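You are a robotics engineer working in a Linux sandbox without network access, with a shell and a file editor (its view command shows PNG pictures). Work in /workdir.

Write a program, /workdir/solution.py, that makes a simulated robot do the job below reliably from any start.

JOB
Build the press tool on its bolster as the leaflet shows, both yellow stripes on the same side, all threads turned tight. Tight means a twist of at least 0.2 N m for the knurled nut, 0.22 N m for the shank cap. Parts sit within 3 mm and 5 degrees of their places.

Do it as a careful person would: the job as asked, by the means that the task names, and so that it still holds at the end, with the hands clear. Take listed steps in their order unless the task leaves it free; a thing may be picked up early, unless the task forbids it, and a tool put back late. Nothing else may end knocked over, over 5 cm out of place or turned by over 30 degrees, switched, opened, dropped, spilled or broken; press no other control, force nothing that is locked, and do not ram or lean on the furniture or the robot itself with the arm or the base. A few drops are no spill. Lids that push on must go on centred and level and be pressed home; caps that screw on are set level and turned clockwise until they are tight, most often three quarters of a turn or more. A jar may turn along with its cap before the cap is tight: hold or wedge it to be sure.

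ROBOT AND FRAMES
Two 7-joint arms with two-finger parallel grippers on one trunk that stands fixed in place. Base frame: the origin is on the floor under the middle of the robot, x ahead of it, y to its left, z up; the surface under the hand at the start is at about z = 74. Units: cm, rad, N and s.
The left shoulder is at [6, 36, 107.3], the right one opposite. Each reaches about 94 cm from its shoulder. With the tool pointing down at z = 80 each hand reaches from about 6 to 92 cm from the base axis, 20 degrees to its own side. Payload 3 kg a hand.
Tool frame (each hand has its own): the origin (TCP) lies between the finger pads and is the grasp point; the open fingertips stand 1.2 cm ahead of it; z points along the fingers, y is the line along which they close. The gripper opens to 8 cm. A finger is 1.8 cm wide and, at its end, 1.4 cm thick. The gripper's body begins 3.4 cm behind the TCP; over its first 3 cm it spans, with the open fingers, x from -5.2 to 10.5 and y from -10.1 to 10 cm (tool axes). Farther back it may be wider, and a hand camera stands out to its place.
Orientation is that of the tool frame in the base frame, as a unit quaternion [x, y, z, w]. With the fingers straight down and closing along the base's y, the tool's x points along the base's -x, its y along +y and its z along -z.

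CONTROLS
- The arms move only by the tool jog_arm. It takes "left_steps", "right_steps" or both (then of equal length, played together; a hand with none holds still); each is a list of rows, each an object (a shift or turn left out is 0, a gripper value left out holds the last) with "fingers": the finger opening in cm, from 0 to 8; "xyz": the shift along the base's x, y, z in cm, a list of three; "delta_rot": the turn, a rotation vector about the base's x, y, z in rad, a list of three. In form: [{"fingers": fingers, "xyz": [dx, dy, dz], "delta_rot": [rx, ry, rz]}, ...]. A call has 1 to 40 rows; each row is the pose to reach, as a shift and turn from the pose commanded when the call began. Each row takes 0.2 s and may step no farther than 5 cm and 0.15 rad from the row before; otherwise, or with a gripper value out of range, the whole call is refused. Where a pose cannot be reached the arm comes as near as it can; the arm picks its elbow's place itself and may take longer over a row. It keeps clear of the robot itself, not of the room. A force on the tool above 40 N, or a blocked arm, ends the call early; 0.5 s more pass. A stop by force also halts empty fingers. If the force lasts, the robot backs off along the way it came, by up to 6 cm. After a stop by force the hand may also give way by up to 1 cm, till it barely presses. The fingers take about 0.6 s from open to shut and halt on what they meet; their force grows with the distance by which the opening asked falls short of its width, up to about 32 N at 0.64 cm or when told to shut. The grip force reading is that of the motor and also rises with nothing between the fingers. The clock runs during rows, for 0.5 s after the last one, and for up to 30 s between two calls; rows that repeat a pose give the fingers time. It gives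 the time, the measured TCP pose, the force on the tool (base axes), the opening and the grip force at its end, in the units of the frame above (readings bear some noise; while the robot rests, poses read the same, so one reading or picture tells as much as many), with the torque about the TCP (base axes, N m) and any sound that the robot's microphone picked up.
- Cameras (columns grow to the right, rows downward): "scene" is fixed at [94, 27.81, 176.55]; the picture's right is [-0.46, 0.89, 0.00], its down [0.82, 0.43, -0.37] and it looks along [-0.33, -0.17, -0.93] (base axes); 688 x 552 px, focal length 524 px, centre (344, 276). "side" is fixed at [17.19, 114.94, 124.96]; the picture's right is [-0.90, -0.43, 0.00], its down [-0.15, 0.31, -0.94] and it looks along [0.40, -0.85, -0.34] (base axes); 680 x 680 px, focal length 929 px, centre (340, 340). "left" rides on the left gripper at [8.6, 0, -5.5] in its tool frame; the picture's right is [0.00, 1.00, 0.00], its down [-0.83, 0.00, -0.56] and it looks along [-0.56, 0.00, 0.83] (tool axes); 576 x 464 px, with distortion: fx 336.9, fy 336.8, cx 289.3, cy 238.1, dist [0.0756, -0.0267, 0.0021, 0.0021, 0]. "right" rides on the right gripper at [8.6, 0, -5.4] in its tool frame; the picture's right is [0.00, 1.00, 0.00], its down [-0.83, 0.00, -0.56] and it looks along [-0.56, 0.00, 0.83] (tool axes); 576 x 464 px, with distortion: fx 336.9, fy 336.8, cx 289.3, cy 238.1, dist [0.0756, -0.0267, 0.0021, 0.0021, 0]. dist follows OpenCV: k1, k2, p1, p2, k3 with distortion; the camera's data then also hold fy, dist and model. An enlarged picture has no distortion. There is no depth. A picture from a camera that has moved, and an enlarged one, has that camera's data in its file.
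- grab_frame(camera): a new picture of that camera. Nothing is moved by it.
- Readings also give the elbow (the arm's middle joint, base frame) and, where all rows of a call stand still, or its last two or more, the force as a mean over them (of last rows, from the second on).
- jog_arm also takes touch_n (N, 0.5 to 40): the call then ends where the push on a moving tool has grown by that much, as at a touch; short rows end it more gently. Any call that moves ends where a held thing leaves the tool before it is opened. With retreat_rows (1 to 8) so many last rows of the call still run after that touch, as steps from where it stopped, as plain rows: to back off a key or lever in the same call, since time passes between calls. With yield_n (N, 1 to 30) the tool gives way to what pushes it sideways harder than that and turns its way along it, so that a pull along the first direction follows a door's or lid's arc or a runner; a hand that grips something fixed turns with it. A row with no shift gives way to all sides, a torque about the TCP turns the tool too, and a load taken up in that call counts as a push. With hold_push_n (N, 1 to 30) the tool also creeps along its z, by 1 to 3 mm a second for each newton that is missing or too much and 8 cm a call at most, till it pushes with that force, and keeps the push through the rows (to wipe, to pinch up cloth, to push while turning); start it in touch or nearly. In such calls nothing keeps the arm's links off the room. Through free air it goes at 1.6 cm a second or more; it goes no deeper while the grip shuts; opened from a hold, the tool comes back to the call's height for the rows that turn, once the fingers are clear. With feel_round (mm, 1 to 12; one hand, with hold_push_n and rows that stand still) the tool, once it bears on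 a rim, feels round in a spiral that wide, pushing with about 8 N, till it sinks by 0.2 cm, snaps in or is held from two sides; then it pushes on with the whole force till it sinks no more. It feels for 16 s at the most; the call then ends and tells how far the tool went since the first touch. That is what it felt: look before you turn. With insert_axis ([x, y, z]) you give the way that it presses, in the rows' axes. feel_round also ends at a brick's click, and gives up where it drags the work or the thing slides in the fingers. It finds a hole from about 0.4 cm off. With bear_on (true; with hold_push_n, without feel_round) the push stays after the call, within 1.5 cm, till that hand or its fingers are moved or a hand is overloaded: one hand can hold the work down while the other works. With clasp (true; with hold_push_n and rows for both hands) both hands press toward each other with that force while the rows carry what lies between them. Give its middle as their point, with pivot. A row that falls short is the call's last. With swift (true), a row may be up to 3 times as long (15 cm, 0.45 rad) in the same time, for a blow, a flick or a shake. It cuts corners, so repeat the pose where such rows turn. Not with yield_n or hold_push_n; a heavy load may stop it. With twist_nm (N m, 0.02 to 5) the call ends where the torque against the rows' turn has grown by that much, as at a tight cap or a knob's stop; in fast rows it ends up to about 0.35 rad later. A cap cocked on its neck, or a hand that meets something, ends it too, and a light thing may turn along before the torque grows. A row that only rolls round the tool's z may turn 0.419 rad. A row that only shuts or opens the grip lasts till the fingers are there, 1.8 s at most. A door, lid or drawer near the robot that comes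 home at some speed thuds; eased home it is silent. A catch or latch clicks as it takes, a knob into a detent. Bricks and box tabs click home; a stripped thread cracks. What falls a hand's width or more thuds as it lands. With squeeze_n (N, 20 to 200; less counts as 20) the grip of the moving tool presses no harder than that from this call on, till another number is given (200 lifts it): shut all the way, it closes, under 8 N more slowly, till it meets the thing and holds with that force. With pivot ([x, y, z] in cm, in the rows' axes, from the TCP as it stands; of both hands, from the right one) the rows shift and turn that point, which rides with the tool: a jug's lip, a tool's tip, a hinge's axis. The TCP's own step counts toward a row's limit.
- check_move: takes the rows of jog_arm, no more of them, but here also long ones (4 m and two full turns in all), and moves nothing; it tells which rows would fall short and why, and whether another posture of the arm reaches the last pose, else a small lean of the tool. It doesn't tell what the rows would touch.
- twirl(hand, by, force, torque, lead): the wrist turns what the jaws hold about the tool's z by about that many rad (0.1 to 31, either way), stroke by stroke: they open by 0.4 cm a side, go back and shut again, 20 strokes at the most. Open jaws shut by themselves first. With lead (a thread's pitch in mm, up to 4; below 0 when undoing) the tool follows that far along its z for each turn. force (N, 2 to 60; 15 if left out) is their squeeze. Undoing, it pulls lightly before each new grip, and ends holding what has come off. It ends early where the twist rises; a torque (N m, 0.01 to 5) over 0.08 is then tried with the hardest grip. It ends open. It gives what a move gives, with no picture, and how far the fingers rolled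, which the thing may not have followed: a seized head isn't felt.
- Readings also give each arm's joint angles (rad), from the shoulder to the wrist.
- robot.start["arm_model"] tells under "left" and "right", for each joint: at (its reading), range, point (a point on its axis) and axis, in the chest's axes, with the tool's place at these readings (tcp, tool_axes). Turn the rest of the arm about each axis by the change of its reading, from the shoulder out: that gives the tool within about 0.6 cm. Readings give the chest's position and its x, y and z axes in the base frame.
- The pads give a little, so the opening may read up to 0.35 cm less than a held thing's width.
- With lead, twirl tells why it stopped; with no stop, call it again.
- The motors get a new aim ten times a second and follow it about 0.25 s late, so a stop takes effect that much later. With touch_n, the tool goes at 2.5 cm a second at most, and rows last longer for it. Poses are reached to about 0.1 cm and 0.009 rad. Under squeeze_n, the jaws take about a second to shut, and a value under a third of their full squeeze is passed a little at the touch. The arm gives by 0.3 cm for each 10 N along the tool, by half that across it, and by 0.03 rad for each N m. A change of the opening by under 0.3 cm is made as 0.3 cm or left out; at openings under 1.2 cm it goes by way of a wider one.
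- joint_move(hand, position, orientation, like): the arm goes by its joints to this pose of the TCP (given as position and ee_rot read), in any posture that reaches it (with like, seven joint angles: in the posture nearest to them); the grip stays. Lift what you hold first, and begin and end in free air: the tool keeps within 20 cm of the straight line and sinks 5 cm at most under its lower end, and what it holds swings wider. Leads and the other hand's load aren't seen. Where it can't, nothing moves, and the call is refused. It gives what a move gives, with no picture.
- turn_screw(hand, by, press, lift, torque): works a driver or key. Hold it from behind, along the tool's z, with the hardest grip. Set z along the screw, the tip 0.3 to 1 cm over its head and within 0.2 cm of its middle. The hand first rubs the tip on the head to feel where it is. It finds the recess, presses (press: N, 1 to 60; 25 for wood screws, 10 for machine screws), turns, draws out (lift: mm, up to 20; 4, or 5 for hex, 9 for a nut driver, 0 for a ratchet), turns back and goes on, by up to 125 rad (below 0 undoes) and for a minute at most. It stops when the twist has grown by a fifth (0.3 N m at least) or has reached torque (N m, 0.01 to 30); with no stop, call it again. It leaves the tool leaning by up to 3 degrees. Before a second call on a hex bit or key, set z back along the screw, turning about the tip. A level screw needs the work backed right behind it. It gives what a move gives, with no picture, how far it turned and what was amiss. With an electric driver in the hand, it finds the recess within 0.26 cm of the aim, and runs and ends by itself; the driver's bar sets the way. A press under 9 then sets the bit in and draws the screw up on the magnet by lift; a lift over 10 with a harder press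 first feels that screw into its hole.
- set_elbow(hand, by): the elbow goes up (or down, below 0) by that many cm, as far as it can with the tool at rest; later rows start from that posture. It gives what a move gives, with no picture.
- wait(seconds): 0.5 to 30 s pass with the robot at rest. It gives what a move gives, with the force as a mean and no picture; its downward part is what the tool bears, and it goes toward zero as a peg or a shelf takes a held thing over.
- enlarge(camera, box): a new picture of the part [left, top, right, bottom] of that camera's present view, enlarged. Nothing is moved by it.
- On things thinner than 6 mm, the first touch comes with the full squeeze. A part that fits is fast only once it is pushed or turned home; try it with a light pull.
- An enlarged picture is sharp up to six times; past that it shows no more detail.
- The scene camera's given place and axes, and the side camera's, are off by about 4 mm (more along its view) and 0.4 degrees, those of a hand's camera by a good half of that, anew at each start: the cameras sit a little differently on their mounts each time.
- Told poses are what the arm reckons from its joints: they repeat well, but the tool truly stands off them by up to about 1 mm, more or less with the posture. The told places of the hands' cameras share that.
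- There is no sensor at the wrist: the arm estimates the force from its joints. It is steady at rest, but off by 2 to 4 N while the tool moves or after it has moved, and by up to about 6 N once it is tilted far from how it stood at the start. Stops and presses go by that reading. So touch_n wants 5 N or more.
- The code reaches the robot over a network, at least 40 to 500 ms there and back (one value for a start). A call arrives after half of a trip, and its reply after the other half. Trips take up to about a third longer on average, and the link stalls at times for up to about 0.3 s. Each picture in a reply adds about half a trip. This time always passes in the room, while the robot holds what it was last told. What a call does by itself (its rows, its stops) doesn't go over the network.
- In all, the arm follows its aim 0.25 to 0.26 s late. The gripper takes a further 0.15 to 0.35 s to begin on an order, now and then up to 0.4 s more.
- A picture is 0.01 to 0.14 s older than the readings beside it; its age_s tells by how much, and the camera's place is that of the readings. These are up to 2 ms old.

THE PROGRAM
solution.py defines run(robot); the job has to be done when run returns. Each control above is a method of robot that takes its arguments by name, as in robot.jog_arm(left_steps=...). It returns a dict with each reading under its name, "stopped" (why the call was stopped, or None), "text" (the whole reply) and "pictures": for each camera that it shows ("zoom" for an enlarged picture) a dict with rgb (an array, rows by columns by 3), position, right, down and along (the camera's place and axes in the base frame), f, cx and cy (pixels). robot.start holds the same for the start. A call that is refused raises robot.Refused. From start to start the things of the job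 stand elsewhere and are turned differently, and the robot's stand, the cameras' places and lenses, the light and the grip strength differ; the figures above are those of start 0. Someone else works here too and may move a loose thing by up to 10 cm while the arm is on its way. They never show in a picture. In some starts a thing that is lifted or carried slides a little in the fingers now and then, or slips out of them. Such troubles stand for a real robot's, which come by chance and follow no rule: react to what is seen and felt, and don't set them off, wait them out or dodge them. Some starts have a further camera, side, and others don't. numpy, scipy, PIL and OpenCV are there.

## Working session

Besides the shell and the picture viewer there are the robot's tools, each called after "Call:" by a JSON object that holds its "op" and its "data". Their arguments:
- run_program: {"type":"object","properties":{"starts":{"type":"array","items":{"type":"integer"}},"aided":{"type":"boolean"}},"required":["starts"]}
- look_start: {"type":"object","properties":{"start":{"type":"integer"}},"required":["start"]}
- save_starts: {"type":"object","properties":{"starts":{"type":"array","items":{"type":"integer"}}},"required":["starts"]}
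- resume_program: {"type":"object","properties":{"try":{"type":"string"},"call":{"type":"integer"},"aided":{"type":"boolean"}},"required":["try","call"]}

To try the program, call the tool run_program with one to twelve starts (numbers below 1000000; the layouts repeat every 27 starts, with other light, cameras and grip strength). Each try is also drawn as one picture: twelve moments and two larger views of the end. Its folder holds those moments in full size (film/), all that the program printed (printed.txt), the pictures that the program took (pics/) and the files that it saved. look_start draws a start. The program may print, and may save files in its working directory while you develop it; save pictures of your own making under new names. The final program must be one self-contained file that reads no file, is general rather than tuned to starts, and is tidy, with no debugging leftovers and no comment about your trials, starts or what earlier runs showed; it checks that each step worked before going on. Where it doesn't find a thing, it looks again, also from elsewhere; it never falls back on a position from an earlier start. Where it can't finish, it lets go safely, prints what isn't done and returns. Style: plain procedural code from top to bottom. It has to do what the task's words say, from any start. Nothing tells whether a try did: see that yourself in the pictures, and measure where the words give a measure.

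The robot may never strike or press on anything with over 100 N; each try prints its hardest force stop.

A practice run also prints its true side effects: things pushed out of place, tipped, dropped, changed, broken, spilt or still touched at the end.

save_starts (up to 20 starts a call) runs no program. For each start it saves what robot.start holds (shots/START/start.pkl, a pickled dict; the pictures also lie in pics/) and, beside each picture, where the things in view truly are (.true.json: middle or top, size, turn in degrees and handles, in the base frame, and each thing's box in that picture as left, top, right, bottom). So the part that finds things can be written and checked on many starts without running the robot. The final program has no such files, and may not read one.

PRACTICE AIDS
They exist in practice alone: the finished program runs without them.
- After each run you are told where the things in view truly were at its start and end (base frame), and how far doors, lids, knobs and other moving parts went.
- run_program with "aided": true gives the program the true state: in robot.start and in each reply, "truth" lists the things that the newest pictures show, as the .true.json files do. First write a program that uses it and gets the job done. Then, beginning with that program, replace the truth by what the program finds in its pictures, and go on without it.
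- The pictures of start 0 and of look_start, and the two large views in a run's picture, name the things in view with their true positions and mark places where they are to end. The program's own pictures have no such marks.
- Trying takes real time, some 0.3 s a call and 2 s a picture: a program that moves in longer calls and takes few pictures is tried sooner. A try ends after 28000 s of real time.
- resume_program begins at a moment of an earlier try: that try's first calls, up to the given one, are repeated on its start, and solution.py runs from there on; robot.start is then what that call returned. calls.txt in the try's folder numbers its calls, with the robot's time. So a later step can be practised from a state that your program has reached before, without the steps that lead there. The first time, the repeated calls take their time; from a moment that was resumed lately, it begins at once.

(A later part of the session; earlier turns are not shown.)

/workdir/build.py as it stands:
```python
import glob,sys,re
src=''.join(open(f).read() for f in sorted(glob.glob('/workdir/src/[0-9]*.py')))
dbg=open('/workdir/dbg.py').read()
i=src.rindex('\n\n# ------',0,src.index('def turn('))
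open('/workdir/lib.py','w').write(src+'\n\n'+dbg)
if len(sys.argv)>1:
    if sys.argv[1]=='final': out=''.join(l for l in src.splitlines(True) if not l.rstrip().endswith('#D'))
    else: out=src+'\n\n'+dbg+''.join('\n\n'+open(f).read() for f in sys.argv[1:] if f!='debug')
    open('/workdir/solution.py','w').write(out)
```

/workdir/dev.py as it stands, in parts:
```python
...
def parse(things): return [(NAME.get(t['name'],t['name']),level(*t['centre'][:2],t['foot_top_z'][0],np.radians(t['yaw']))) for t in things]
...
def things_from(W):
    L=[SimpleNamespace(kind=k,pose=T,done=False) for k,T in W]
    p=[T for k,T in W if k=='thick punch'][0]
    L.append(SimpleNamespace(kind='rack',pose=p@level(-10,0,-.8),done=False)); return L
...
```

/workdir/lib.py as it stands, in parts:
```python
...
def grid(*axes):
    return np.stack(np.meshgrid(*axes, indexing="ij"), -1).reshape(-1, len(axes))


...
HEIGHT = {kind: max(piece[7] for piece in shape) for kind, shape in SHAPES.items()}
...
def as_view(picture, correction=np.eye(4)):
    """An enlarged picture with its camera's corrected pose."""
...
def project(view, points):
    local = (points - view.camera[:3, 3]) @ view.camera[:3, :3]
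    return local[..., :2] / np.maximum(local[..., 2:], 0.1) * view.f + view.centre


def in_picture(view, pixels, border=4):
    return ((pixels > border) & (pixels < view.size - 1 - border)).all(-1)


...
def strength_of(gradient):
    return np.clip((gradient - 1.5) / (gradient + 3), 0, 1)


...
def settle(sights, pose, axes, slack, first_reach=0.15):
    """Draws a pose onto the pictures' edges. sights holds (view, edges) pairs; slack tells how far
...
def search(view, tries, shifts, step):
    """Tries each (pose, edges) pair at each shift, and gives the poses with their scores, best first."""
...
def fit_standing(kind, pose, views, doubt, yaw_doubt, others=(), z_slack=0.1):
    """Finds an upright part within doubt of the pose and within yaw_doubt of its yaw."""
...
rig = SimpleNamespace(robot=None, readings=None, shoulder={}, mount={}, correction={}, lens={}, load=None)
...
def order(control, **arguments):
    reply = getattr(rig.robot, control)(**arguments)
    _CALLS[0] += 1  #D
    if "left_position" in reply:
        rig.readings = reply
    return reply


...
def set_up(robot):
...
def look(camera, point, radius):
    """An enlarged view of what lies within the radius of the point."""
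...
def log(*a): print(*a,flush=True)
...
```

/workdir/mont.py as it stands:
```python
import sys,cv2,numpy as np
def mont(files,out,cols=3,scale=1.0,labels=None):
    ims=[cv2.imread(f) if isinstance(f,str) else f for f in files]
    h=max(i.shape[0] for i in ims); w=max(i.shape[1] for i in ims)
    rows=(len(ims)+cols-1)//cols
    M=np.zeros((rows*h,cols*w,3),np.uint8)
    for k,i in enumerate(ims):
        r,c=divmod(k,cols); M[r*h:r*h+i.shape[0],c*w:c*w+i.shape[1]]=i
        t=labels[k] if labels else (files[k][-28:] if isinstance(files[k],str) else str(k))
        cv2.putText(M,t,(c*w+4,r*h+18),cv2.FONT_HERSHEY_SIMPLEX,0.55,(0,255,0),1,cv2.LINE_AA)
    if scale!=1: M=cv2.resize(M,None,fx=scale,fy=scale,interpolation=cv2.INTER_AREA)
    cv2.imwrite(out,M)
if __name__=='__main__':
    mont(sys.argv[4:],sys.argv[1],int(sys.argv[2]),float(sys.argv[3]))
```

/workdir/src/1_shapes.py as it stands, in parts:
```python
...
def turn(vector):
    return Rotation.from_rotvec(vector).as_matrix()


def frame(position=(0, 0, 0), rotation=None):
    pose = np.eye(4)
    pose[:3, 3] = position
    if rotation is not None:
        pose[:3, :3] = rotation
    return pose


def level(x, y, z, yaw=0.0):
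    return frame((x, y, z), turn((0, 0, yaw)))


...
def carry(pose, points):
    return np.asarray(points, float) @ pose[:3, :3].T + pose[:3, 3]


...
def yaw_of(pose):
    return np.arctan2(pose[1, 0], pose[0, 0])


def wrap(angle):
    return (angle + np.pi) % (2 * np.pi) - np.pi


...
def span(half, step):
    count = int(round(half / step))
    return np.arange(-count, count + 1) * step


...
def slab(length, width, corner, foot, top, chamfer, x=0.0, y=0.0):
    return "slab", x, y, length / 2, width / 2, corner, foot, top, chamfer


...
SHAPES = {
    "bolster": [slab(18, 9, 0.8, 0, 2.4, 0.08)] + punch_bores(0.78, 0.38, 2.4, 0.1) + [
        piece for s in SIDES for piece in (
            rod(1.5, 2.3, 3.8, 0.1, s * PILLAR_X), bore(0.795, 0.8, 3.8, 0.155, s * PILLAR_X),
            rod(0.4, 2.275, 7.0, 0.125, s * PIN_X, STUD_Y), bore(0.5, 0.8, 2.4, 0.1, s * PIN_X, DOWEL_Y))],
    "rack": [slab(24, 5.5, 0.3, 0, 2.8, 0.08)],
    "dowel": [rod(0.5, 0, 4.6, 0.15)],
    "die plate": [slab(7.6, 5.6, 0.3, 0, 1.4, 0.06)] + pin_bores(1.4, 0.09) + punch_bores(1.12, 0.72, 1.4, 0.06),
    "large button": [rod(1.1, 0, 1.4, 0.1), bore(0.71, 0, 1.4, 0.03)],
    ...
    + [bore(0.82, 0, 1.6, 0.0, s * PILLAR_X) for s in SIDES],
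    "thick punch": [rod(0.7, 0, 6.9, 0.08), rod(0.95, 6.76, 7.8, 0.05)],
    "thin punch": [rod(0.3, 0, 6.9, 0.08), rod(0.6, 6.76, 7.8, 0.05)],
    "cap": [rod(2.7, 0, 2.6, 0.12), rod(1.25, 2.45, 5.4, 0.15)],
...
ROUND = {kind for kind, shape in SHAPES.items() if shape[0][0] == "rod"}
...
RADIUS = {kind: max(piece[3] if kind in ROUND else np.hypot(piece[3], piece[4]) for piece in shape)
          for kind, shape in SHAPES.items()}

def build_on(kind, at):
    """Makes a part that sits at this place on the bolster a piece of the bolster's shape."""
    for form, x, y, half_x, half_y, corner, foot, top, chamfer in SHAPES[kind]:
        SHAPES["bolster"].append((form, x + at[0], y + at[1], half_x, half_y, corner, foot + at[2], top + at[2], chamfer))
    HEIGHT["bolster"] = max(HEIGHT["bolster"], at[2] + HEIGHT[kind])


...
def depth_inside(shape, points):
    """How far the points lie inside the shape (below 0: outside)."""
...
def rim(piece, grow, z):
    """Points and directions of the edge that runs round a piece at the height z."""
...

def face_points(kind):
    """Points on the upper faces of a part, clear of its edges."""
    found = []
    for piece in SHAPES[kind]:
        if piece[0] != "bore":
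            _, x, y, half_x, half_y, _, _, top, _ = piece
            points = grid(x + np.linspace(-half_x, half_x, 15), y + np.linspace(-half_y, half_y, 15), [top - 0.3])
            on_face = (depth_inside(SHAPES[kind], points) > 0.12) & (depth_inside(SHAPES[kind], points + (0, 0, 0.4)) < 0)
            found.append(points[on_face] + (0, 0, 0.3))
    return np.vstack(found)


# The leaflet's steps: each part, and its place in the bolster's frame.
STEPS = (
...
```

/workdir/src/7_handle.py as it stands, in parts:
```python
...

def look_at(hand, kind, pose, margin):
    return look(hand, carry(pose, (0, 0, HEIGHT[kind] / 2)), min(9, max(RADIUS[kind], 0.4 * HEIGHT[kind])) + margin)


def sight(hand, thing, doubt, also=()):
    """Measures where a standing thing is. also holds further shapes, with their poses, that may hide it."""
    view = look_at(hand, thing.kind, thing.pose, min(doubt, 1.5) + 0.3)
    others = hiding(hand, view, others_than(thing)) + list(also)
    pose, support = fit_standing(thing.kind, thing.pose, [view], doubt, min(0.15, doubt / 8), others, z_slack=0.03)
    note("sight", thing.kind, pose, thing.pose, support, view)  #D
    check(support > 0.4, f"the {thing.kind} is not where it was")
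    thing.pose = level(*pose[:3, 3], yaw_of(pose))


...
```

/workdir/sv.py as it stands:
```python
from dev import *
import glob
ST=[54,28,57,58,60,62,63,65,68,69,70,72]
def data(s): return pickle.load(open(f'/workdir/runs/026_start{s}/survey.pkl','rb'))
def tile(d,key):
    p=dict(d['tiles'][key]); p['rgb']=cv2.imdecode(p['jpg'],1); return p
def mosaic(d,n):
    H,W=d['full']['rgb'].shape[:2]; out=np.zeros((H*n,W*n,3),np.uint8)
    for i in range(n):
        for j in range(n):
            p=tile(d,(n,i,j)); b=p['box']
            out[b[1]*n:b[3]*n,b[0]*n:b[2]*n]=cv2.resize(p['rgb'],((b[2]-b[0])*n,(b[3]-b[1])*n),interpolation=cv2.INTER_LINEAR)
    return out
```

View /workdir/v/a.png

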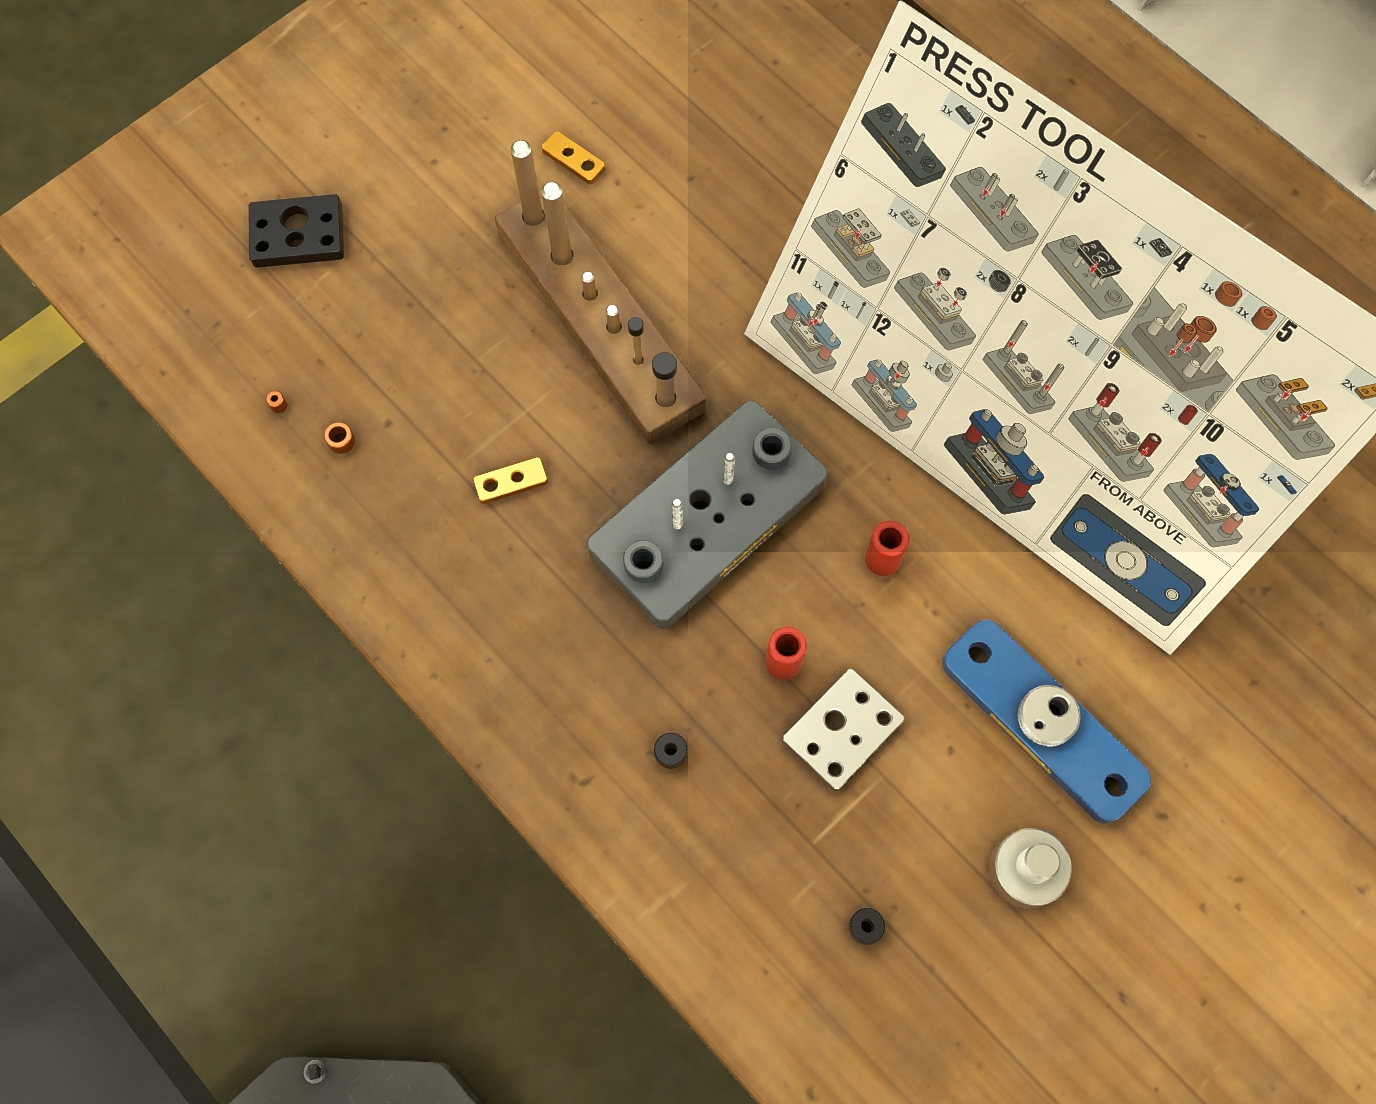

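```bash
cd /workdir && cat > t_leaf.py <<'E'
from sv import *
def ray(v,u): r=v.camera[:3,:3]@np.r_[(np.array(u)-v.centre)/v.f,1]; return r/norm(r)
def onz(v,u,z): r=ray(v,u); return v.camera[:3,3]+r*(z-v.camera[2,3])/r[2]
ims=[]
for s in ST:
    d=data(s); v=as_view(d['full']); rgb=v.rgb.astype(float)
    P=grid(np.arange(55,85,1.),np.arange(-30,30,1.),[74]); u=project(v,P); u=u[in_picture(v,u)].astype(int)
    wood=np.median(rgb[u[:,1],u[:,0]],0)
    m=(rgb[...,2]>wood[2]+70)&(rgb.min(2)>130)
    lab,n=ndimage.label(ndimage.binary_closing(m,iterations=2)); 
    # component under the point behind
    best=[]
    for k in np.argsort(-np.bincount(lab.ravel())[1:])[:3]+1:
        c=np.argwhere(lab==k)[:,::-1]; h=cv2.convexHull(c.astype(np.int32)); q=cv2.approxPolyDP(h,6,True)[:,0]
        W=np.array([onz(v,x,74) for x in q]); best.append((W[:,0].min() if len(c)>3000 and W[:,0].mean()>80 else 999,q,W))
    _,q,W=min(best,key=lambda b:b[0]); o=np.argsort(W[:,0]); a,b=W[o[0]],W[o[1]]
    if a[1]<b[1]: a,b=b,a
    e=(a-b)/norm(a-b); out=[]
    for i in o[2:]:
        r=ray(v,q[i])
        for c in (a,b):
            t=((c-v.camera[:3,3])@e)/(r@e); p=v.camera[:3,3]+t*r
            if 80<p[2]<110: out.append('L%.1f lean %.0f'%(norm(p-c),np.degrees(np.arcsin((p[2]-74)/norm(p-c)))))
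    print(s,s%27,wood,len(q),a[:2].round(1),b[:2].round(1),'w %.1f yaw %.0f'%(norm(a-b),np.degrees(np.arctan2(-e[0],e[1]))),out)
    im=v.rgb[:,:,::-1].copy(); cv2.polylines(im,[q],True,(0,0,255),1); cv2.imwrite(f'v/l{s}.png',im)
E
python3 t_leaf.py; python3 mont.py a 4 0.5 v/l{54,28,57,58,60,62,63,65,68,69,70,72}.png; ls v | head -5
```

```text
54 0 [156. 112.  62.] 4 [96.2 27.6] [ 93.9 -14.6] w 42.3 yaw -3 ['L30.2 lean 59', 'L28.5 lean 45']
28 1 [155.5 116.   66. ] 5 [93.6 17.5] [ 89.2 -24.3] w 42.1 yaw -6 ['L21.5 lean 60', 'L29.6 lean 58']
57 3 [135.  99.  57.] 4 [89.5  8.3] [100.7 -32.1] w 41.9 yaw 16 ['L29.9 lean 60', 'L31.4 lean 65']
58 4 [141. 107.  64.] 4 [86.9 22. ] [ 96.9 -18.6] w 41.8 yaw 14 ['L28.4 lean 61', 'L25.2 lean 45']
60 6 [144. 111.  64.] 4 [90.7 37.5] [87.2 -4.3] w 42.0 yaw -5 ['L30.1 lean 60', 'L29.5 lean 61']
62 8 [148. 107.  60.] 6 [87.5 13.1] [ 94.3 -28.6] w 42.3 yaw 9 ['L24.5 lean 60', 'L30.1 lean 60', 'L27.9 lean 30']
63 9 [227. 137.  70.] 5 [90.5 33.5] [87.5 -8.5] w 42.1 yaw -4 ['L23.8 lean 61', 'L30.0 lean 59']
65 11 [145. 107.  62.] 6 [92.8 28.5] [ 94.7 -13.8] w 42.4 yaw 3 ['L21.7 lean 60', 'L29.8 lean 58']
68 14 [159. 117.  70.] 5 [97.2 27.1] [ 95.3 -15.3] w 42.4 yaw -3 ['L27.5 lean 60', 'L27.3 lean 33', 'L32.5 lean 68']
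69 15 [158. 119.  71.] 5 [85.9 28.4] [ 90.7 -13.6] w 42.2 yaw 7 ['L23.8 lean 62', 'L29.9 lean 60']
70 16 [143. 105.  63.] 4 [88.3 29.4] [ 95.8 -12.1] w 42.2 yaw 10 ['L23.1 lean 61']
72 18 [134.  95.  53.] 4 [92.2 32. ] [92.7 -9.4] w 41.4 yaw 1 ['L28.3 lean 52', 'L29.8 lean 61']
a.jpg
a.png
b.png
c.png
l28.pngTraceback (most recent call last):
  File "/workdir/mont.py", line 14, in <module>
    mont(sys.argv[4:],sys.argv[1],int(sys.argv[2]),float(sys.argv[3]))
    ~~~~^^^^^^^^^^^^^^^^^^^^^^^^^^^^^^^^^^^^^^^^^^^^^^^^^^^^^^^^^^^^^^
  File "/workdir/mont.py", line 12, in mont
    cv2.imwrite(out,M)
    ~~~~~~~~~~~^^^^^^^
cv2.error: OpenCV(4.12.0) /io/opencv/modules/imgcodecs/src/loadsave.cpp:1051: error: (-2:Unspecified error) could not find a writer for the specified extension in function 'imwrite_'
```

```bash
cd /workdir && python3 mont.py v/a.jpg 4 0.5 v/l{54,28,57,58,60,62,63,65,68,69,70,72}.png
```

```text
(no output)
```

View /workdir/v/a.jpg

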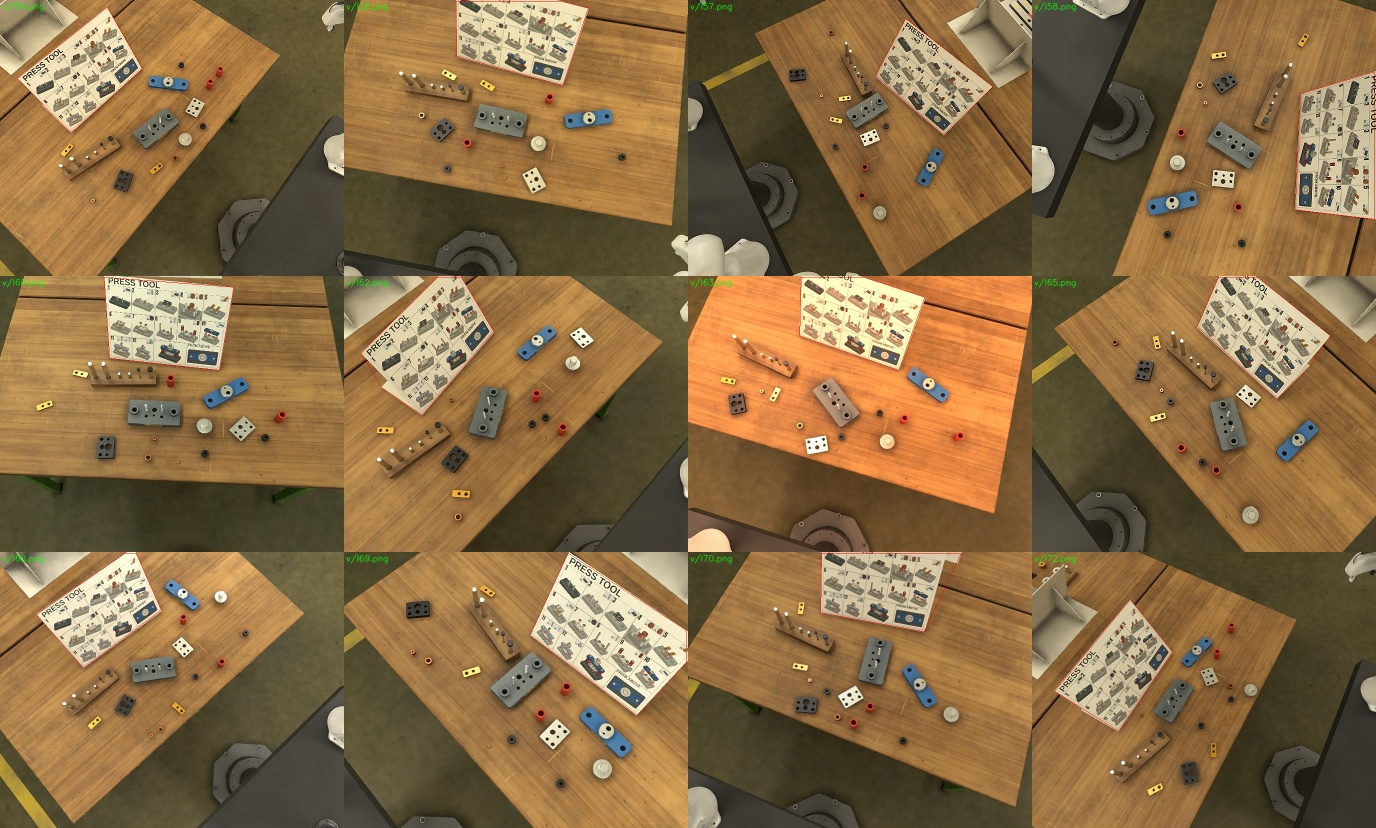

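```bash
cd /workdir && python3 - <<'E'
import re
p='src/1_shapes.py'; s=open(p).read()
s=s.replace('''    "rack": [slab(24, 5.5, 0.3, 0, 2.8, 0.08)],
''','''    "rack": [slab(24, 5.5, 0.3, 0, 2.8, 0.08)],
    "leaflet": [slab(29.7, 42, 0.01, -0.3, 0, 0)],
''')
s=s.replace('''def build_on(kind, at):
    """Makes a part that sits at this place on the bolster a piece of the bolster's shape."""
    for form, x, y, half_x, half_y, corner, foot, top, chamfer in SHAPES[kind]:
        SHAPES["bolster"].append((form, x + at[0], y + at[1], half_x, half_y, corner, foot + at[2], top + at[2], chamfer))
''','''def shape_at(kind, at):
    return [(form, x + at[0], y + at[1], half_x, half_y, corner, foot + at[2], top + at[2], chamfer)
            for form, x, y, half_x, half_y, corner, foot, top, chamfer in SHAPES[kind]]


def build_on(kind, at):
    """Makes a part that sits at this place on the bolster a piece of the bolster's shape."""
    SHAPES["bolster"] += shape_at(kind, at)
''')
i=s.index('def face_points'); j=s.index("# The leaflet's steps")
s=s[:i]+s[j:]
open(p,'w').write(s)
E
cat > src/5_survey.py <<'E'


# ---------------------------------------------------------------- finding the things on the bench

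BENCH_FROM, BENCH_TO = np.array([42.0, -72.0]), np.array([102.0, 72.0])
LEAFLET_LEAN = frame(rotation=turn((0, -np.pi / 3, 0))) @ frame((29.7 / 2, 0, 0))
RACK_SLOTS = [("pillar", -10), ("pillar", -5.5), ("dowel", -1.2), ("dowel", 2.4), ("thin punch", 6), ("thick punch", 10)]

bench = SimpleNamespace(height=74.0, things=[], bolster=None, hand=None)


def flat_edges(view, z, cell):
    """The view's edges laid onto the level plane at the height z, as the cosine and sine of twice their direction."""
    lens = np.array([[view.f, 0, view.centre[0]], [0, view.f, view.centre[1]], [0, 0, 1]])
    plane = lens @ view.camera[:3, :3].T @ np.c_[(0.1, 0, 0), (0, 0.1, 0), np.r_[BENCH_FROM, z] - view.camera[:3, 3]]
    size = np.rint((BENCH_TO - BENCH_FROM) / 0.1).astype(int)
    tones, free = (cv2.warpPerspective(image, plane, size, flags=cv2.INTER_LINEAR | cv2.WARP_INVERSE_MAP)
                   for image in (view.tones, view.free))
    dx, dy = cv2.Sobel(tones, cv2.CV_32F, 1, 0) / 8, cv2.Sobel(tones, cv2.CV_32F, 0, 1) / 8
    field = np.dstack([(dx * dx - dy * dy).sum(2), (2 * dx * dy).sum(2)])
    power = norm(field, axis=2) + 1e-6
    field *= (strength_of(np.sqrt(power)) / power * cv2.erode(free, np.ones((5, 5))))[..., None]
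    return cv2.resize(field, None, fx=0.1 / cell, fy=0.1 / cell, interpolation=cv2.INTER_AREA)


def rims_from_above(shape):
    """The points and directions of the shape's upper rims, by their height."""
    rims = {}
    for piece in shape:
        points, directions = rim(piece, 0, piece[7])
        open_above = depth_inside(shape, points + (0, 0, 0.15)) < -0.05
        if open_above.any():
            rims.setdefault(piece[7], []).append(np.c_[points, directions][open_above])
    return {z: np.vstack(found) for z, found in rims.items()}


def likely_poses(view, kind, shape, count):
    """The poses on the table at which the shape's upper rims best match the view's edges."""
    cell, rims = max(0.1, RADIUS[kind] / 45), rims_from_above(shape)
    half = int(RADIUS[kind] / cell) + 3
    fields = {z: flat_edges(view, bench.height + z, cell) for z in rims}
    best, best_yaw = -np.inf, 0.0
    for yaw in [0.0] if kind in ROUND else span(np.pi, 2.5 * cell / RADIUS[kind]):
        scores = 0
        for z, edges in rims.items():
            columns, rows = np.rint(carry(level(0, 0, 0, yaw), edges[:, :3])[:, :2] / cell).astype(int).T + half
            angle = 2 * (np.arctan2(edges[:, 4], edges[:, 3]) + yaw)
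            template = np.zeros((2 * half + 1, 2 * half + 1, 2), np.float32)
            np.add.at(template, (rows, columns), -np.c_[np.cos(angle), np.sin(angle)])
            scores = scores + cv2.matchTemplate(fields[z], cv2.GaussianBlur(template, (0, 0), 0.7), cv2.TM_CCORR)
        best, best_yaw = np.maximum(best, scores), np.where(scores > best, yaw, best_yaw)
    poses = []
    for _ in range(count):
        row, column = np.unravel_index(best.argmax(), best.shape)
        x, y = BENCH_FROM + (np.array([column, row]) + half + 0.5) * cell - 0.05
        poses.append(level(x, y, bench.height, best_yaw[row, column]))
        poses[-1] = (poses[-1], best.max() / sum(map(len, rims.values())))  #D
        cv2.circle(best, (int(column), int(row)), half, -1e9, -1)
    return poses


def cover(view, thing):
    """Leaves a known thing out of further searches in the view."""
    for piece in SHAPES[thing.kind]:
        outline = np.vstack([rim(piece, 0.25, z)[0] for z in piece[6:8]])
        cv2.fillConvexPoly(view.free, cv2.convexHull(project(view, carry(thing.pose, outline)).astype(np.int32)), 0)


def find_leaflet(view):
    edges = rim(SHAPES["leaflet"][0], 0, 0)
    tries = [(level(92, 0, bench.height, yaw) @ LEAFLET_LEAN, edges) for yaw in span(0.6, 0.03)]
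    pose = search(view, tries, grid(span(16, 0.8), span(32, 0.8), [0]), 0.8)[0][1]
    return settle([(view, edges)], pose, frame(pose[:3, 3]), [1, 1, 0.1, 0.003, 0.003, 0.1], 0.6)
E
python3 build.py; cat > t_sv.py <<'E'
from sv import *
import time,sys
def pano(d):
    T=[[tile(d,(2,i,j)) for j in (0,1)] for i in (0,1)]
    v=as_view({**T[0][0],'rgb':np.vstack([np.hstack([t['rgb'] for t in r]) for r in T])}); v.free=np.pad(np.ones(v.size[::-1]-6,np.uint8),3); return v
if __name__=='__main__':
  for s in (map(int,sys.argv[1:]) if sys.argv[1:] else ST):
    d=data(s); v=pano(d); W=things_from(parse(d['truth'])); t0=time.time()
    L,q=find_leaflet(v); th=[SimpleNamespace(kind='leaflet',pose=L)]; cover(v,th[0]); out=['leaf %.2f %s %.1fs'%(q,carry(L,(-14.85,0,0)).round(1),time.time()-t0)]
    for kind,n in [('bolster',1),('punch plate',1),('rack',1),('die plate',1),('stripper',1),('cap',1),('spring',2),('guide',2),('nut',2),('large button',1),('small button',1)]:
        t0=time.time(); shape=SHAPES[kind]+(sum([shape_at(k,(x,0,.8)) for k,x in RACK_SLOTS],[]) if kind=='rack' else [])
        C=likely_poses(v,kind,shape,n+1); o=kind+':'
        for k,(T,sc) in enumerate(C):
            e=[(norm(T[:2,3]-w.pose[:2,3]),abs(np.degrees(wrap(yaw_of(T)-yaw_of(w.pose))))*(kind not in ROUND)) for w in W if w.kind==kind]
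            o+=' %.2f'%sc+('(%.1f,%.0f)'%min(e) if e and k<n else '')
            if k<n:
                th.append(SimpleNamespace(kind=kind,pose=T)); cover(v,th[-1])
                if kind=='rack':
                    for kk,x in RACK_SLOTS: cover(v,SimpleNamespace(kind=kk,pose=T@level(x,0,.8)))
        out.append(o+(' %.0fs'%(time.time()-t0) if s==54 else ''))
    print(s,' | '.join(out),flush=True)
    cv2.imwrite(f'v/s{s}.png',(v.rgb[:,:,::-1]*(.4+.6*v.free[...,None])).astype(np.uint8))
E
python3 t_sv.py
```

```text
54 leaf 0.92 [95.9  6.  73.9] 2.1s | bolster: 0.41(0.7,2) 0.16 4s | punch plate: 0.63(0.8,0) 0.19 3s | rack: 0.35(0.8,0) 0.16 3s | die plate: 0.66(0.6,0) 0.63 6s | stripper: 0.81(0.7,1) 0.28 6s | cap: 0.70 0.41 0s | spring: 0.78(0.8,0) 0.77(0.9,0) 0.62 0s | guide: 0.82(0.6,1) 0.82(0.7,1) 0.35 4s | nut: 0.79 0.74 0.58 0s | large button: 0.73(0.7,0) 0.51 0s | small button: 0.74(0.6,0) 0.30 0s
28 leaf 0.88 [91.1 -3.5 74.2] 2.0s | bolster: 0.50(0.7,1) 0.16 | punch plate: 0.64(1.0,1) 0.20 | rack: 0.36(0.7,1) 0.15 | die plate: 0.72(0.6,1) 0.64 | stripper: 0.82(0.8,1) 0.29 | cap: 0.73 0.32 | spring: 0.81(0.6,0) 0.78(0.9,0) 0.59 | guide: 0.88(0.7,1) 0.85(0.8,2) 0.38 | nut: 0.77 0.77 0.58 | large button: 0.87(0.6,0) 0.46 | small button: 0.70(0.7,0) 0.24
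57 leaf 0.92 [ 95.2 -12.1  74.4] 1.9s | bolster: 0.51(1.2,0) 0.17 | punch plate: 0.68(1.0,0) 0.18 | rack: 0.30(1.4,2) 0.14 | die plate: 0.74(1.4,1) 0.68 | stripper: 0.83(1.1,1) 0.30 | cap: 0.71 0.30 | spring: 0.82(1.0,0) 0.82(1.0,0) 0.59 | guide: 0.87(1.2,1) 0.85(1.3,2) 0.39 | nut: 0.77 0.75 0.44 | large button: 0.67(1.6,0) 0.48 | small button: 0.78(1.3,0) 0.24
58 leaf 0.83 [92.1  1.8 73.9] 2.0s | bolster: 0.52(0.8,0) 0.17 | punch plate: 0.66(0.7,1) 0.21 | rack: 0.35(1.1,0) 0.15 | die plate: 0.73(1.2,0) 0.62 | stripper: 0.81(0.8,1) 0.29 | cap: 0.74 0.34 | spring: 0.82(0.9,0) 0.81(0.6,0) 0.61 | guide: 0.83(1.2,1) 0.83(1.4,1) 0.35 | nut: 0.82 0.80 0.56 | large button: 0.80(1.2,0) 0.44 | small button: 0.71(1.0,0) 0.27
60 leaf 0.90 [89.9 16.2 73.7] 2.0s | bolster: 0.45(0.2,2) 0.14 | punch plate: 0.63(0.1,1) 0.22 | rack: 0.30(0.3,1) 0.15 | die plate: 0.75(0.2,0) 0.62 | stripper: 0.82(0.1,0) 0.30 | cap: 0.68 0.39 | spring: 0.79(0.1,0) 0.78(0.1,0) 0.58 | guide: 0.86(0.2,0) 0.86(0.2,1) 0.34 | nut: 0.78 0.77 0.56 | large button: 0.83(0.3,0) 0.49 | small button: 0.75(0.2,0) 0.27
62 leaf 0.60 [91.2 -8.4 74. ] 2.1s | bolster: 0.47(0.1,0) 0.16 | punch plate: 0.58(0.3,1) 0.23 | rack: 0.30(0.1,2) 0.15 | die plate: 0.66(0.1,1) 0.65 | stripper: 0.82(0.3,2) 0.29 | cap: 0.72 0.37 | spring: 0.80(0.1,0) 0.80(0.1,0) 0.65 | guide: 0.84(0.1,0) 0.83(0.1,2) 0.34 | nut: 0.76 0.76 0.63 | large button: 0.86(0.1,0) 0.36 | small button: 0.64(0.1,0) 0.26
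63 leaf 0.91 [89.7 12.2 73.9] 2.0s | bolster: 0.52(0.7,0) 0.18 | punch plate: 0.65(0.9,1) 0.22 | rack: 0.38(0.9,1) 0.15 | die plate: 0.75(0.9,2) 0.68 | stripper: 0.85(0.7,1) 0.35 | cap: 0.75 0.32 | spring: 0.79(0.7,0) 0.78(0.7,0) 0.59 | guide: 0.86(0.9,3) 0.84(0.9,0) 0.36 | nut: 0.79 0.77 0.56 | large button: 0.86(0.8,0) 0.44 | small button: 0.76(0.9,0) 0.28
65 leaf 0.54 [93.6  6.8 74.1] 2.0s | bolster: 0.49(0.5,1) 0.21 | punch plate: 0.65(0.6,1) 0.17 | rack: 0.36(0.5,0) 0.15 | die plate: 0.74(0.6,1) 0.66 | stripper: 0.83(0.5,0) 0.30 | cap: 0.73 0.33 | spring: 0.83(0.5,0) 0.83(0.6,0) 0.59 | guide: 0.84(0.7,2) 0.84(0.6,2) 0.37 | nut: 0.80 0.76 0.42 | large button: 0.80(0.8,0) 0.41 | small button: 0.79(0.6,0) 0.29
68 leaf 0.93 [96.8  6.4 73.9] 1.9s | bolster: 0.49(1.8,1) 0.17 | punch plate: 0.23(6.1,180) 0.18 | rack: 0.36(1.4,2) 0.14 | die plate: 0.71(1.6,1) 0.69 | stripper: 0.84(1.8,1) 0.31 | cap: 0.74 0.41 | spring: 0.79(1.9,0) 0.79(2.0,0) 0.62 | guide: 0.85(1.5,2) 0.84(1.8,1) 0.37 | nut: 0.78 0.76 0.60 | large button: 0.80(1.7,0) 0.45 | small button: 0.70(1.6,0) 0.52
69 leaf 0.88 [89.1  7.2 73.7] 2.0s | bolster: 0.49(0.5,0) 0.18 | punch plate: 0.64(0.3,1) 0.21 | rack: 0.34(0.6,0) 0.14 | die plate: 0.75(0.6,1) 0.64 | stripper: 0.82(0.3,1) 0.30 | cap: 0.71 0.35 | spring: 0.81(0.4,0) 0.80(0.4,0) 0.62 | guide: 0.88(0.5,0) 0.81(0.5,1) 0.34 | nut: 0.79 0.79 0.59 | large button: 0.85(0.6,0) 0.40 | small button: 0.79(0.5,0) 0.30
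70 leaf 0.77 [91.8  8.5 74.2] 1.8s | bolster: 0.46(0.6,1) 0.17 | punch plate: 0.63(0.6,1) 0.21 | rack: 0.32(0.7,0) 0.16 | die plate: 0.74(0.3,0) 0.68 | stripper: 0.83(0.3,2) 0.30 | cap: 0.71 0.34 | spring: 0.81(0.2,0) 0.81(0.2,0) 0.60 | guide: 0.87(0.5,2) 0.85(0.8,2) 0.35 | nut: 0.77 0.77 0.62 | large button: 0.84(0.2,0) 0.44 | small button: 0.80(0.4,0) 0.28
72 leaf 0.91 [92.8 11.3 73.9] 2.0s | bolster: 0.45(0.6,2) 0.15 | punch plate: 0.58(0.9,1) 0.18 | rack: 0.33(0.4,0) 0.14 | die plate: 0.61(40.2,9) 0.59 | stripper: 0.48(41.1,10) 0.29 | cap: 0.66 0.39 | spring: 0.75(0.8,0) 0.75(0.9,0) 0.57 | guide: 0.86(0.3,1) 0.79(0.3,0) 0.37 | nut: 0.76 0.73 0.54 | large button: 0.71(0.5,0) 0.41 | small button: 0.60(0.5,0) 0.28
```

```bash
cd /workdir && python3 - <<'E'
p='src/5_survey.py'; s=open(p).read()
s=s.replace('BENCH_FROM, BENCH_TO = np.array([42.0, -72.0]), np.array([102.0, 72.0])','BENCH_FROM, BENCH_TO = np.array([38.0, -78.0]), np.array([110.0, 78.0])')
s=s.replace('''        poses[-1] = (poses[-1], best.max() / sum(map(len, rims.values())))  #D
''','')
s+='''

def overview(camera):
    """All that the camera sees; the scene is put together from four enlarged pictures."""
    count = 2 if camera == "scene" else 1
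    height, width = np.array(rig.lens[camera]["rgb"].shape[:2]) // count
    tiles = [[order("enlarge", camera=camera, box=[int(x), int(y), int(x + width), int(y + height)])["pictures"]["zoom"]
              for x in np.arange(count) * width] for y in np.arange(count) * height]
    rgb = np.vstack([np.hstack([tile["rgb"] for tile in row]) for row in tiles])
    view = as_view({**tiles[0][0], "rgb": rgb}, rig.correction[camera])
    view.free = np.pad(np.ones(view.size[::-1] - 6, np.uint8), 3)
    return view


def look_at(camera, kind, pose, margin):
    return look(camera, carry(pose, (0, 0, HEIGHT[kind] / 2)), min(12, max(RADIUS[kind], 0.4 * HEIGHT[kind])) + margin)


def confirm(camera, kind, pose):
    """Looks closely at a likely pose. Gives the true pose there, either way round, and its support."""
    view = look_at(camera, kind, pose, 1.0)
    others = [(SHAPES[thing.kind], thing.pose) for thing in bench.things if norm(thing.pose[:2, 3] - pose[:2, 3]) < 18]
    turns = [0] if kind in ROUND or kind == "rack" else [0, np.pi]
    fits = [fit_standing(kind, pose @ level(0, 0, 0, yaw), [view], 0.5, 0.08, others) for yaw in turns]
    log("   confirm", kind, pose[:2, 3].round(1), ["%.2f" % fit[1] for fit in fits])  #D
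    pose, support = max(fits, key=lambda fit: fit[1])
    return level(*pose[:3, 3], yaw_of(pose)), support
'''
open(p,'w').write(s)
p='src/7_handle.py'; s=open(p).read()
i=s.index('def look_at('); j=s.index('def sight(')
s=s[:i]+s[j:]
open(p,'w').write(s)
E
python3 build.py; cat >> sv.py <<'E'
class FakeBot:
    def __init__(s,st):
        s.d=data(st); s.start={**s.d['start'],'pictures':s.d['lens']}; s.M=mosaic(s.d,6)
    def enlarge(s,camera,box):
        f=s.d['full']; H,W=f['rgb'].shape[:2]; k=W/(box[2]-box[0])
        if abs(k-2)<.01: return {'pictures':{'zoom':tile(s.d,(2,int(box[1]>0),int(box[0]>0)))}}
        rgb=cv2.resize(s.M[box[1]*6:box[3]*6,box[0]*6:box[2]*6],(W,round((box[3]-box[1])*k)),interpolation=cv2.INTER_AREA)
        return {'pictures':{'zoom':{**f,'rgb':rgb,'f':f['f']*k,'cx':(f['cx']-box[0])*k,'cy':(f['cy']-box[1])*k}}}
E
cat > t_sv.py <<'E'
from sv import *
import time,sys
if __name__=='__main__':
  lib.log=lambda *a:None
  for s in (map(int,sys.argv[1:]) if sys.argv[1:] else ST):
    R=FakeBot(s); set_up(R); d=R.d; v=overview('scene'); W=things_from(parse(d['truth'])); t0=time.time()
    L,q=find_leaflet(v); bench.things=th=[SimpleNamespace(kind='leaflet',pose=L)]; cover(v,th[0]); out=[]
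    for kind,n in [('bolster',1),('punch plate',1),('rack',1),('stripper',1),('die plate',1),('cap',1),('spring',2),('guide',2),('nut',2),('large button',1),('small button',1)]:
        shape=SHAPES[kind]+(sum([shape_at(k,(x,0,.8)) for k,x in RACK_SLOTS],[]) if kind=='rack' else [])
        C=[confirm('scene',kind,T) for T in likely_poses(v,kind,shape,n+1)]; o=kind[:7]+':'
        for k,(T,sc) in enumerate(C):
            e=[(norm(T[:2,3]-w.pose[:2,3]),abs(np.degrees(wrap(yaw_of(T)-yaw_of(w.pose))))*(kind not in ROUND)) for w in W if w.kind==kind]
            o+=' %.2f'%sc+('(%.1f,%.0f)'%min(e) if e and k<n and (min(e)[0]>2.2 or min(e)[1]>3) else '')
            if k<n:
                th.append(SimpleNamespace(kind=kind,pose=T)); cover(v,th[-1])
                if kind=='rack':
                    o+=' pins'
                    for kk,x in RACK_SLOTS: 
                        P,q=confirm('scene',kk,T@level(x,0,.8)); o+=' %.2f'%q; th.append(SimpleNamespace(kind=kk,pose=P)); cover(v,th[-1])
        out.append(o)
    print(s,'%.0fs'%(time.time()-t0),' | '.join(out),flush=True)
E
(python3 t_sv.py 54 28 57 58 60 62 > v/o1.txt &  python3 t_sv.py 63 65 68 69 70 72 > v/o2.txt; wait); cat v/o1.txt v/o2.txt
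```

```text
54 41s bolster: 0.76 0.19 | punch p: 0.81 0.24 | rack: 0.58 pins 0.97 0.92 0.78 0.82 0.88 0.74 0.26 | strippe: 0.77 0.57 | die pla: 0.79 0.37 | cap: 0.83 0.27 | spring: 0.87 0.90 0.28 | guide: 0.82 0.77 0.36 | nut: 0.81 0.77 0.46 | large b: 0.85 0.42 | small b: 0.90 0.43
28 41s bolster: 0.71 0.23 | punch p: 0.80 0.26 | rack: 0.68 pins 0.90 0.95 0.77 0.80 0.86 0.84 0.33 | strippe: 0.83 0.54 | die pla: 0.77 0.26 | cap: 0.82 0.23 | spring: 0.96 0.90 0.33 | guide: 0.76 0.76 0.27 | nut: 0.84 0.80 0.41 | large b: 0.80 0.38 | small b: 0.79 0.22
57 40s bolster: 0.83 0.19 | punch p: 0.81 0.21 | rack: 0.72 pins 0.96 0.93 0.87 0.86 0.89 0.89 0.31 | strippe: 0.80 0.59 | die pla: 0.78 0.28 | cap: 0.93 0.28 | spring: 0.94 0.97 0.35 | guide: 0.81 0.80 0.30 | nut: 0.86 0.85 0.47 | large b: 0.88 0.40 | small b: 0.87 0.25
58 40s bolster: 0.77 0.12 | punch p: 0.78 0.16 | rack: 0.63 pins 0.89 0.91 0.82 0.90 0.87 0.87 0.30 | strippe: 0.82 0.52 | die pla: 0.74 0.26 | cap: 0.77 0.24 | spring: 0.90 0.93 0.30 | guide: 0.78 0.69 0.18 | nut: 0.81 0.82 0.49 | large b: 0.86 0.39 | small b: 0.88 0.59
60 40s bolster: 0.76 0.13 | punch p: 0.78 0.18 | rack: 0.49 pins 0.95 0.95 0.85 0.85 0.86 0.82 0.20 | strippe: 0.78 0.52 | die pla: 0.77 0.29 | cap: 0.83 0.22 | spring: 0.90 0.88 0.25 | guide: 0.84 0.87 0.23 | nut: 0.79 0.78 0.41 | large b: 0.77 0.36 | small b: 0.84 0.21
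62 41s bolster: 0.78 0.15 | punch p: 0.83 0.16 | rack: 0.58 pins 0.94 0.97 0.81 0.82 0.90 0.87 0.27 | strippe: 0.82 0.55 | die pla: 0.79 0.27 | cap: 0.78 0.19 | spring: 0.90 0.91 0.26 | guide: 0.82 0.73 0.34 | nut: 0.78 0.83 0.37 | large b: 0.69 0.29 | small b: 0.86 0.15
63 41s bolster: 0.72 0.19 | punch p: 0.75 0.19 | rack: 0.68 pins 0.93 0.82 0.84 0.81 0.88 0.88 0.24 | strippe: 0.86 0.51 | die pla: 0.76 0.23 | cap: 0.91 0.23 | spring: 0.93 0.90 0.33 | guide: 0.78 0.79 0.23 | nut: 0.77 0.85 0.39 | large b: 0.78 0.35 | small b: 0.84 0.25
65 40s bolster: 0.77 0.22 | punch p: 0.74 0.26 | rack: 0.63 pins 0.97 0.96 0.79 0.83 0.87 0.88 0.09 | strippe: 0.83 0.53 | die pla: 0.74 0.27 | cap: 0.92 0.20 | spring: 0.97 0.98 0.29 | guide: 0.81 0.79 0.26 | nut: 0.88 0.79 0.34 | large b: 0.88 0.32 | small b: 0.85 0.19
68 40s bolster: 0.79 0.17 | punch p: 0.72 0.11 | rack: 0.56 pins 0.95 0.92 0.75 0.74 0.85 0.80 0.36 | strippe: 0.78 0.59 | die pla: 0.82 0.27 | cap: 0.69 0.25 | spring: 0.86 0.86 0.28 | guide: 0.75 0.72 0.35 | nut: 0.81 0.84 0.46 | large b: 0.71 0.39 | small b: 0.70 0.23
69 41s bolster: 0.78 0.23 | punch p: 0.82 0.17 | rack: 0.61 pins 0.94 0.81 0.85 0.82 0.90 0.87 0.28 | strippe: 0.80 0.53 | die pla: 0.76 0.26 | cap: 0.87 0.17 | spring: 0.97 0.91 0.20 | guide: 0.85 0.81 0.34 | nut: 0.78 0.85 0.34 | large b: 0.86 0.32 | small b: 0.85 0.17
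70 40s bolster: 0.75 0.21 | punch p: 0.79 0.17 | rack: 0.53 pins 0.94 0.94 0.80 0.84 0.88 0.87 0.23 | strippe: 0.86 0.49 | die pla: 0.74 0.25 | cap: 0.84 0.19 | spring: 0.98 0.95 0.27 | guide: 0.77 0.76 0.22 | nut: 0.84 0.81 0.32 | large b: 0.79 0.31 | small b: 0.81 0.18
72 41s bolster: 0.72 0.18 | punch p: 0.78 0.21 | rack: 0.67 pins 0.94 0.91 0.84 0.81 0.86 0.83 0.32 | strippe: 0.74 0.63 | die pla: 0.77 0.27 | cap: 0.75 0.28 | spring: 0.79 0.81 0.30 | guide: 0.67 0.69 0.26 | nut: 0.77 0.79 0.40 | large b: 0.86 0.43 | small b: 0.84 0.21
```

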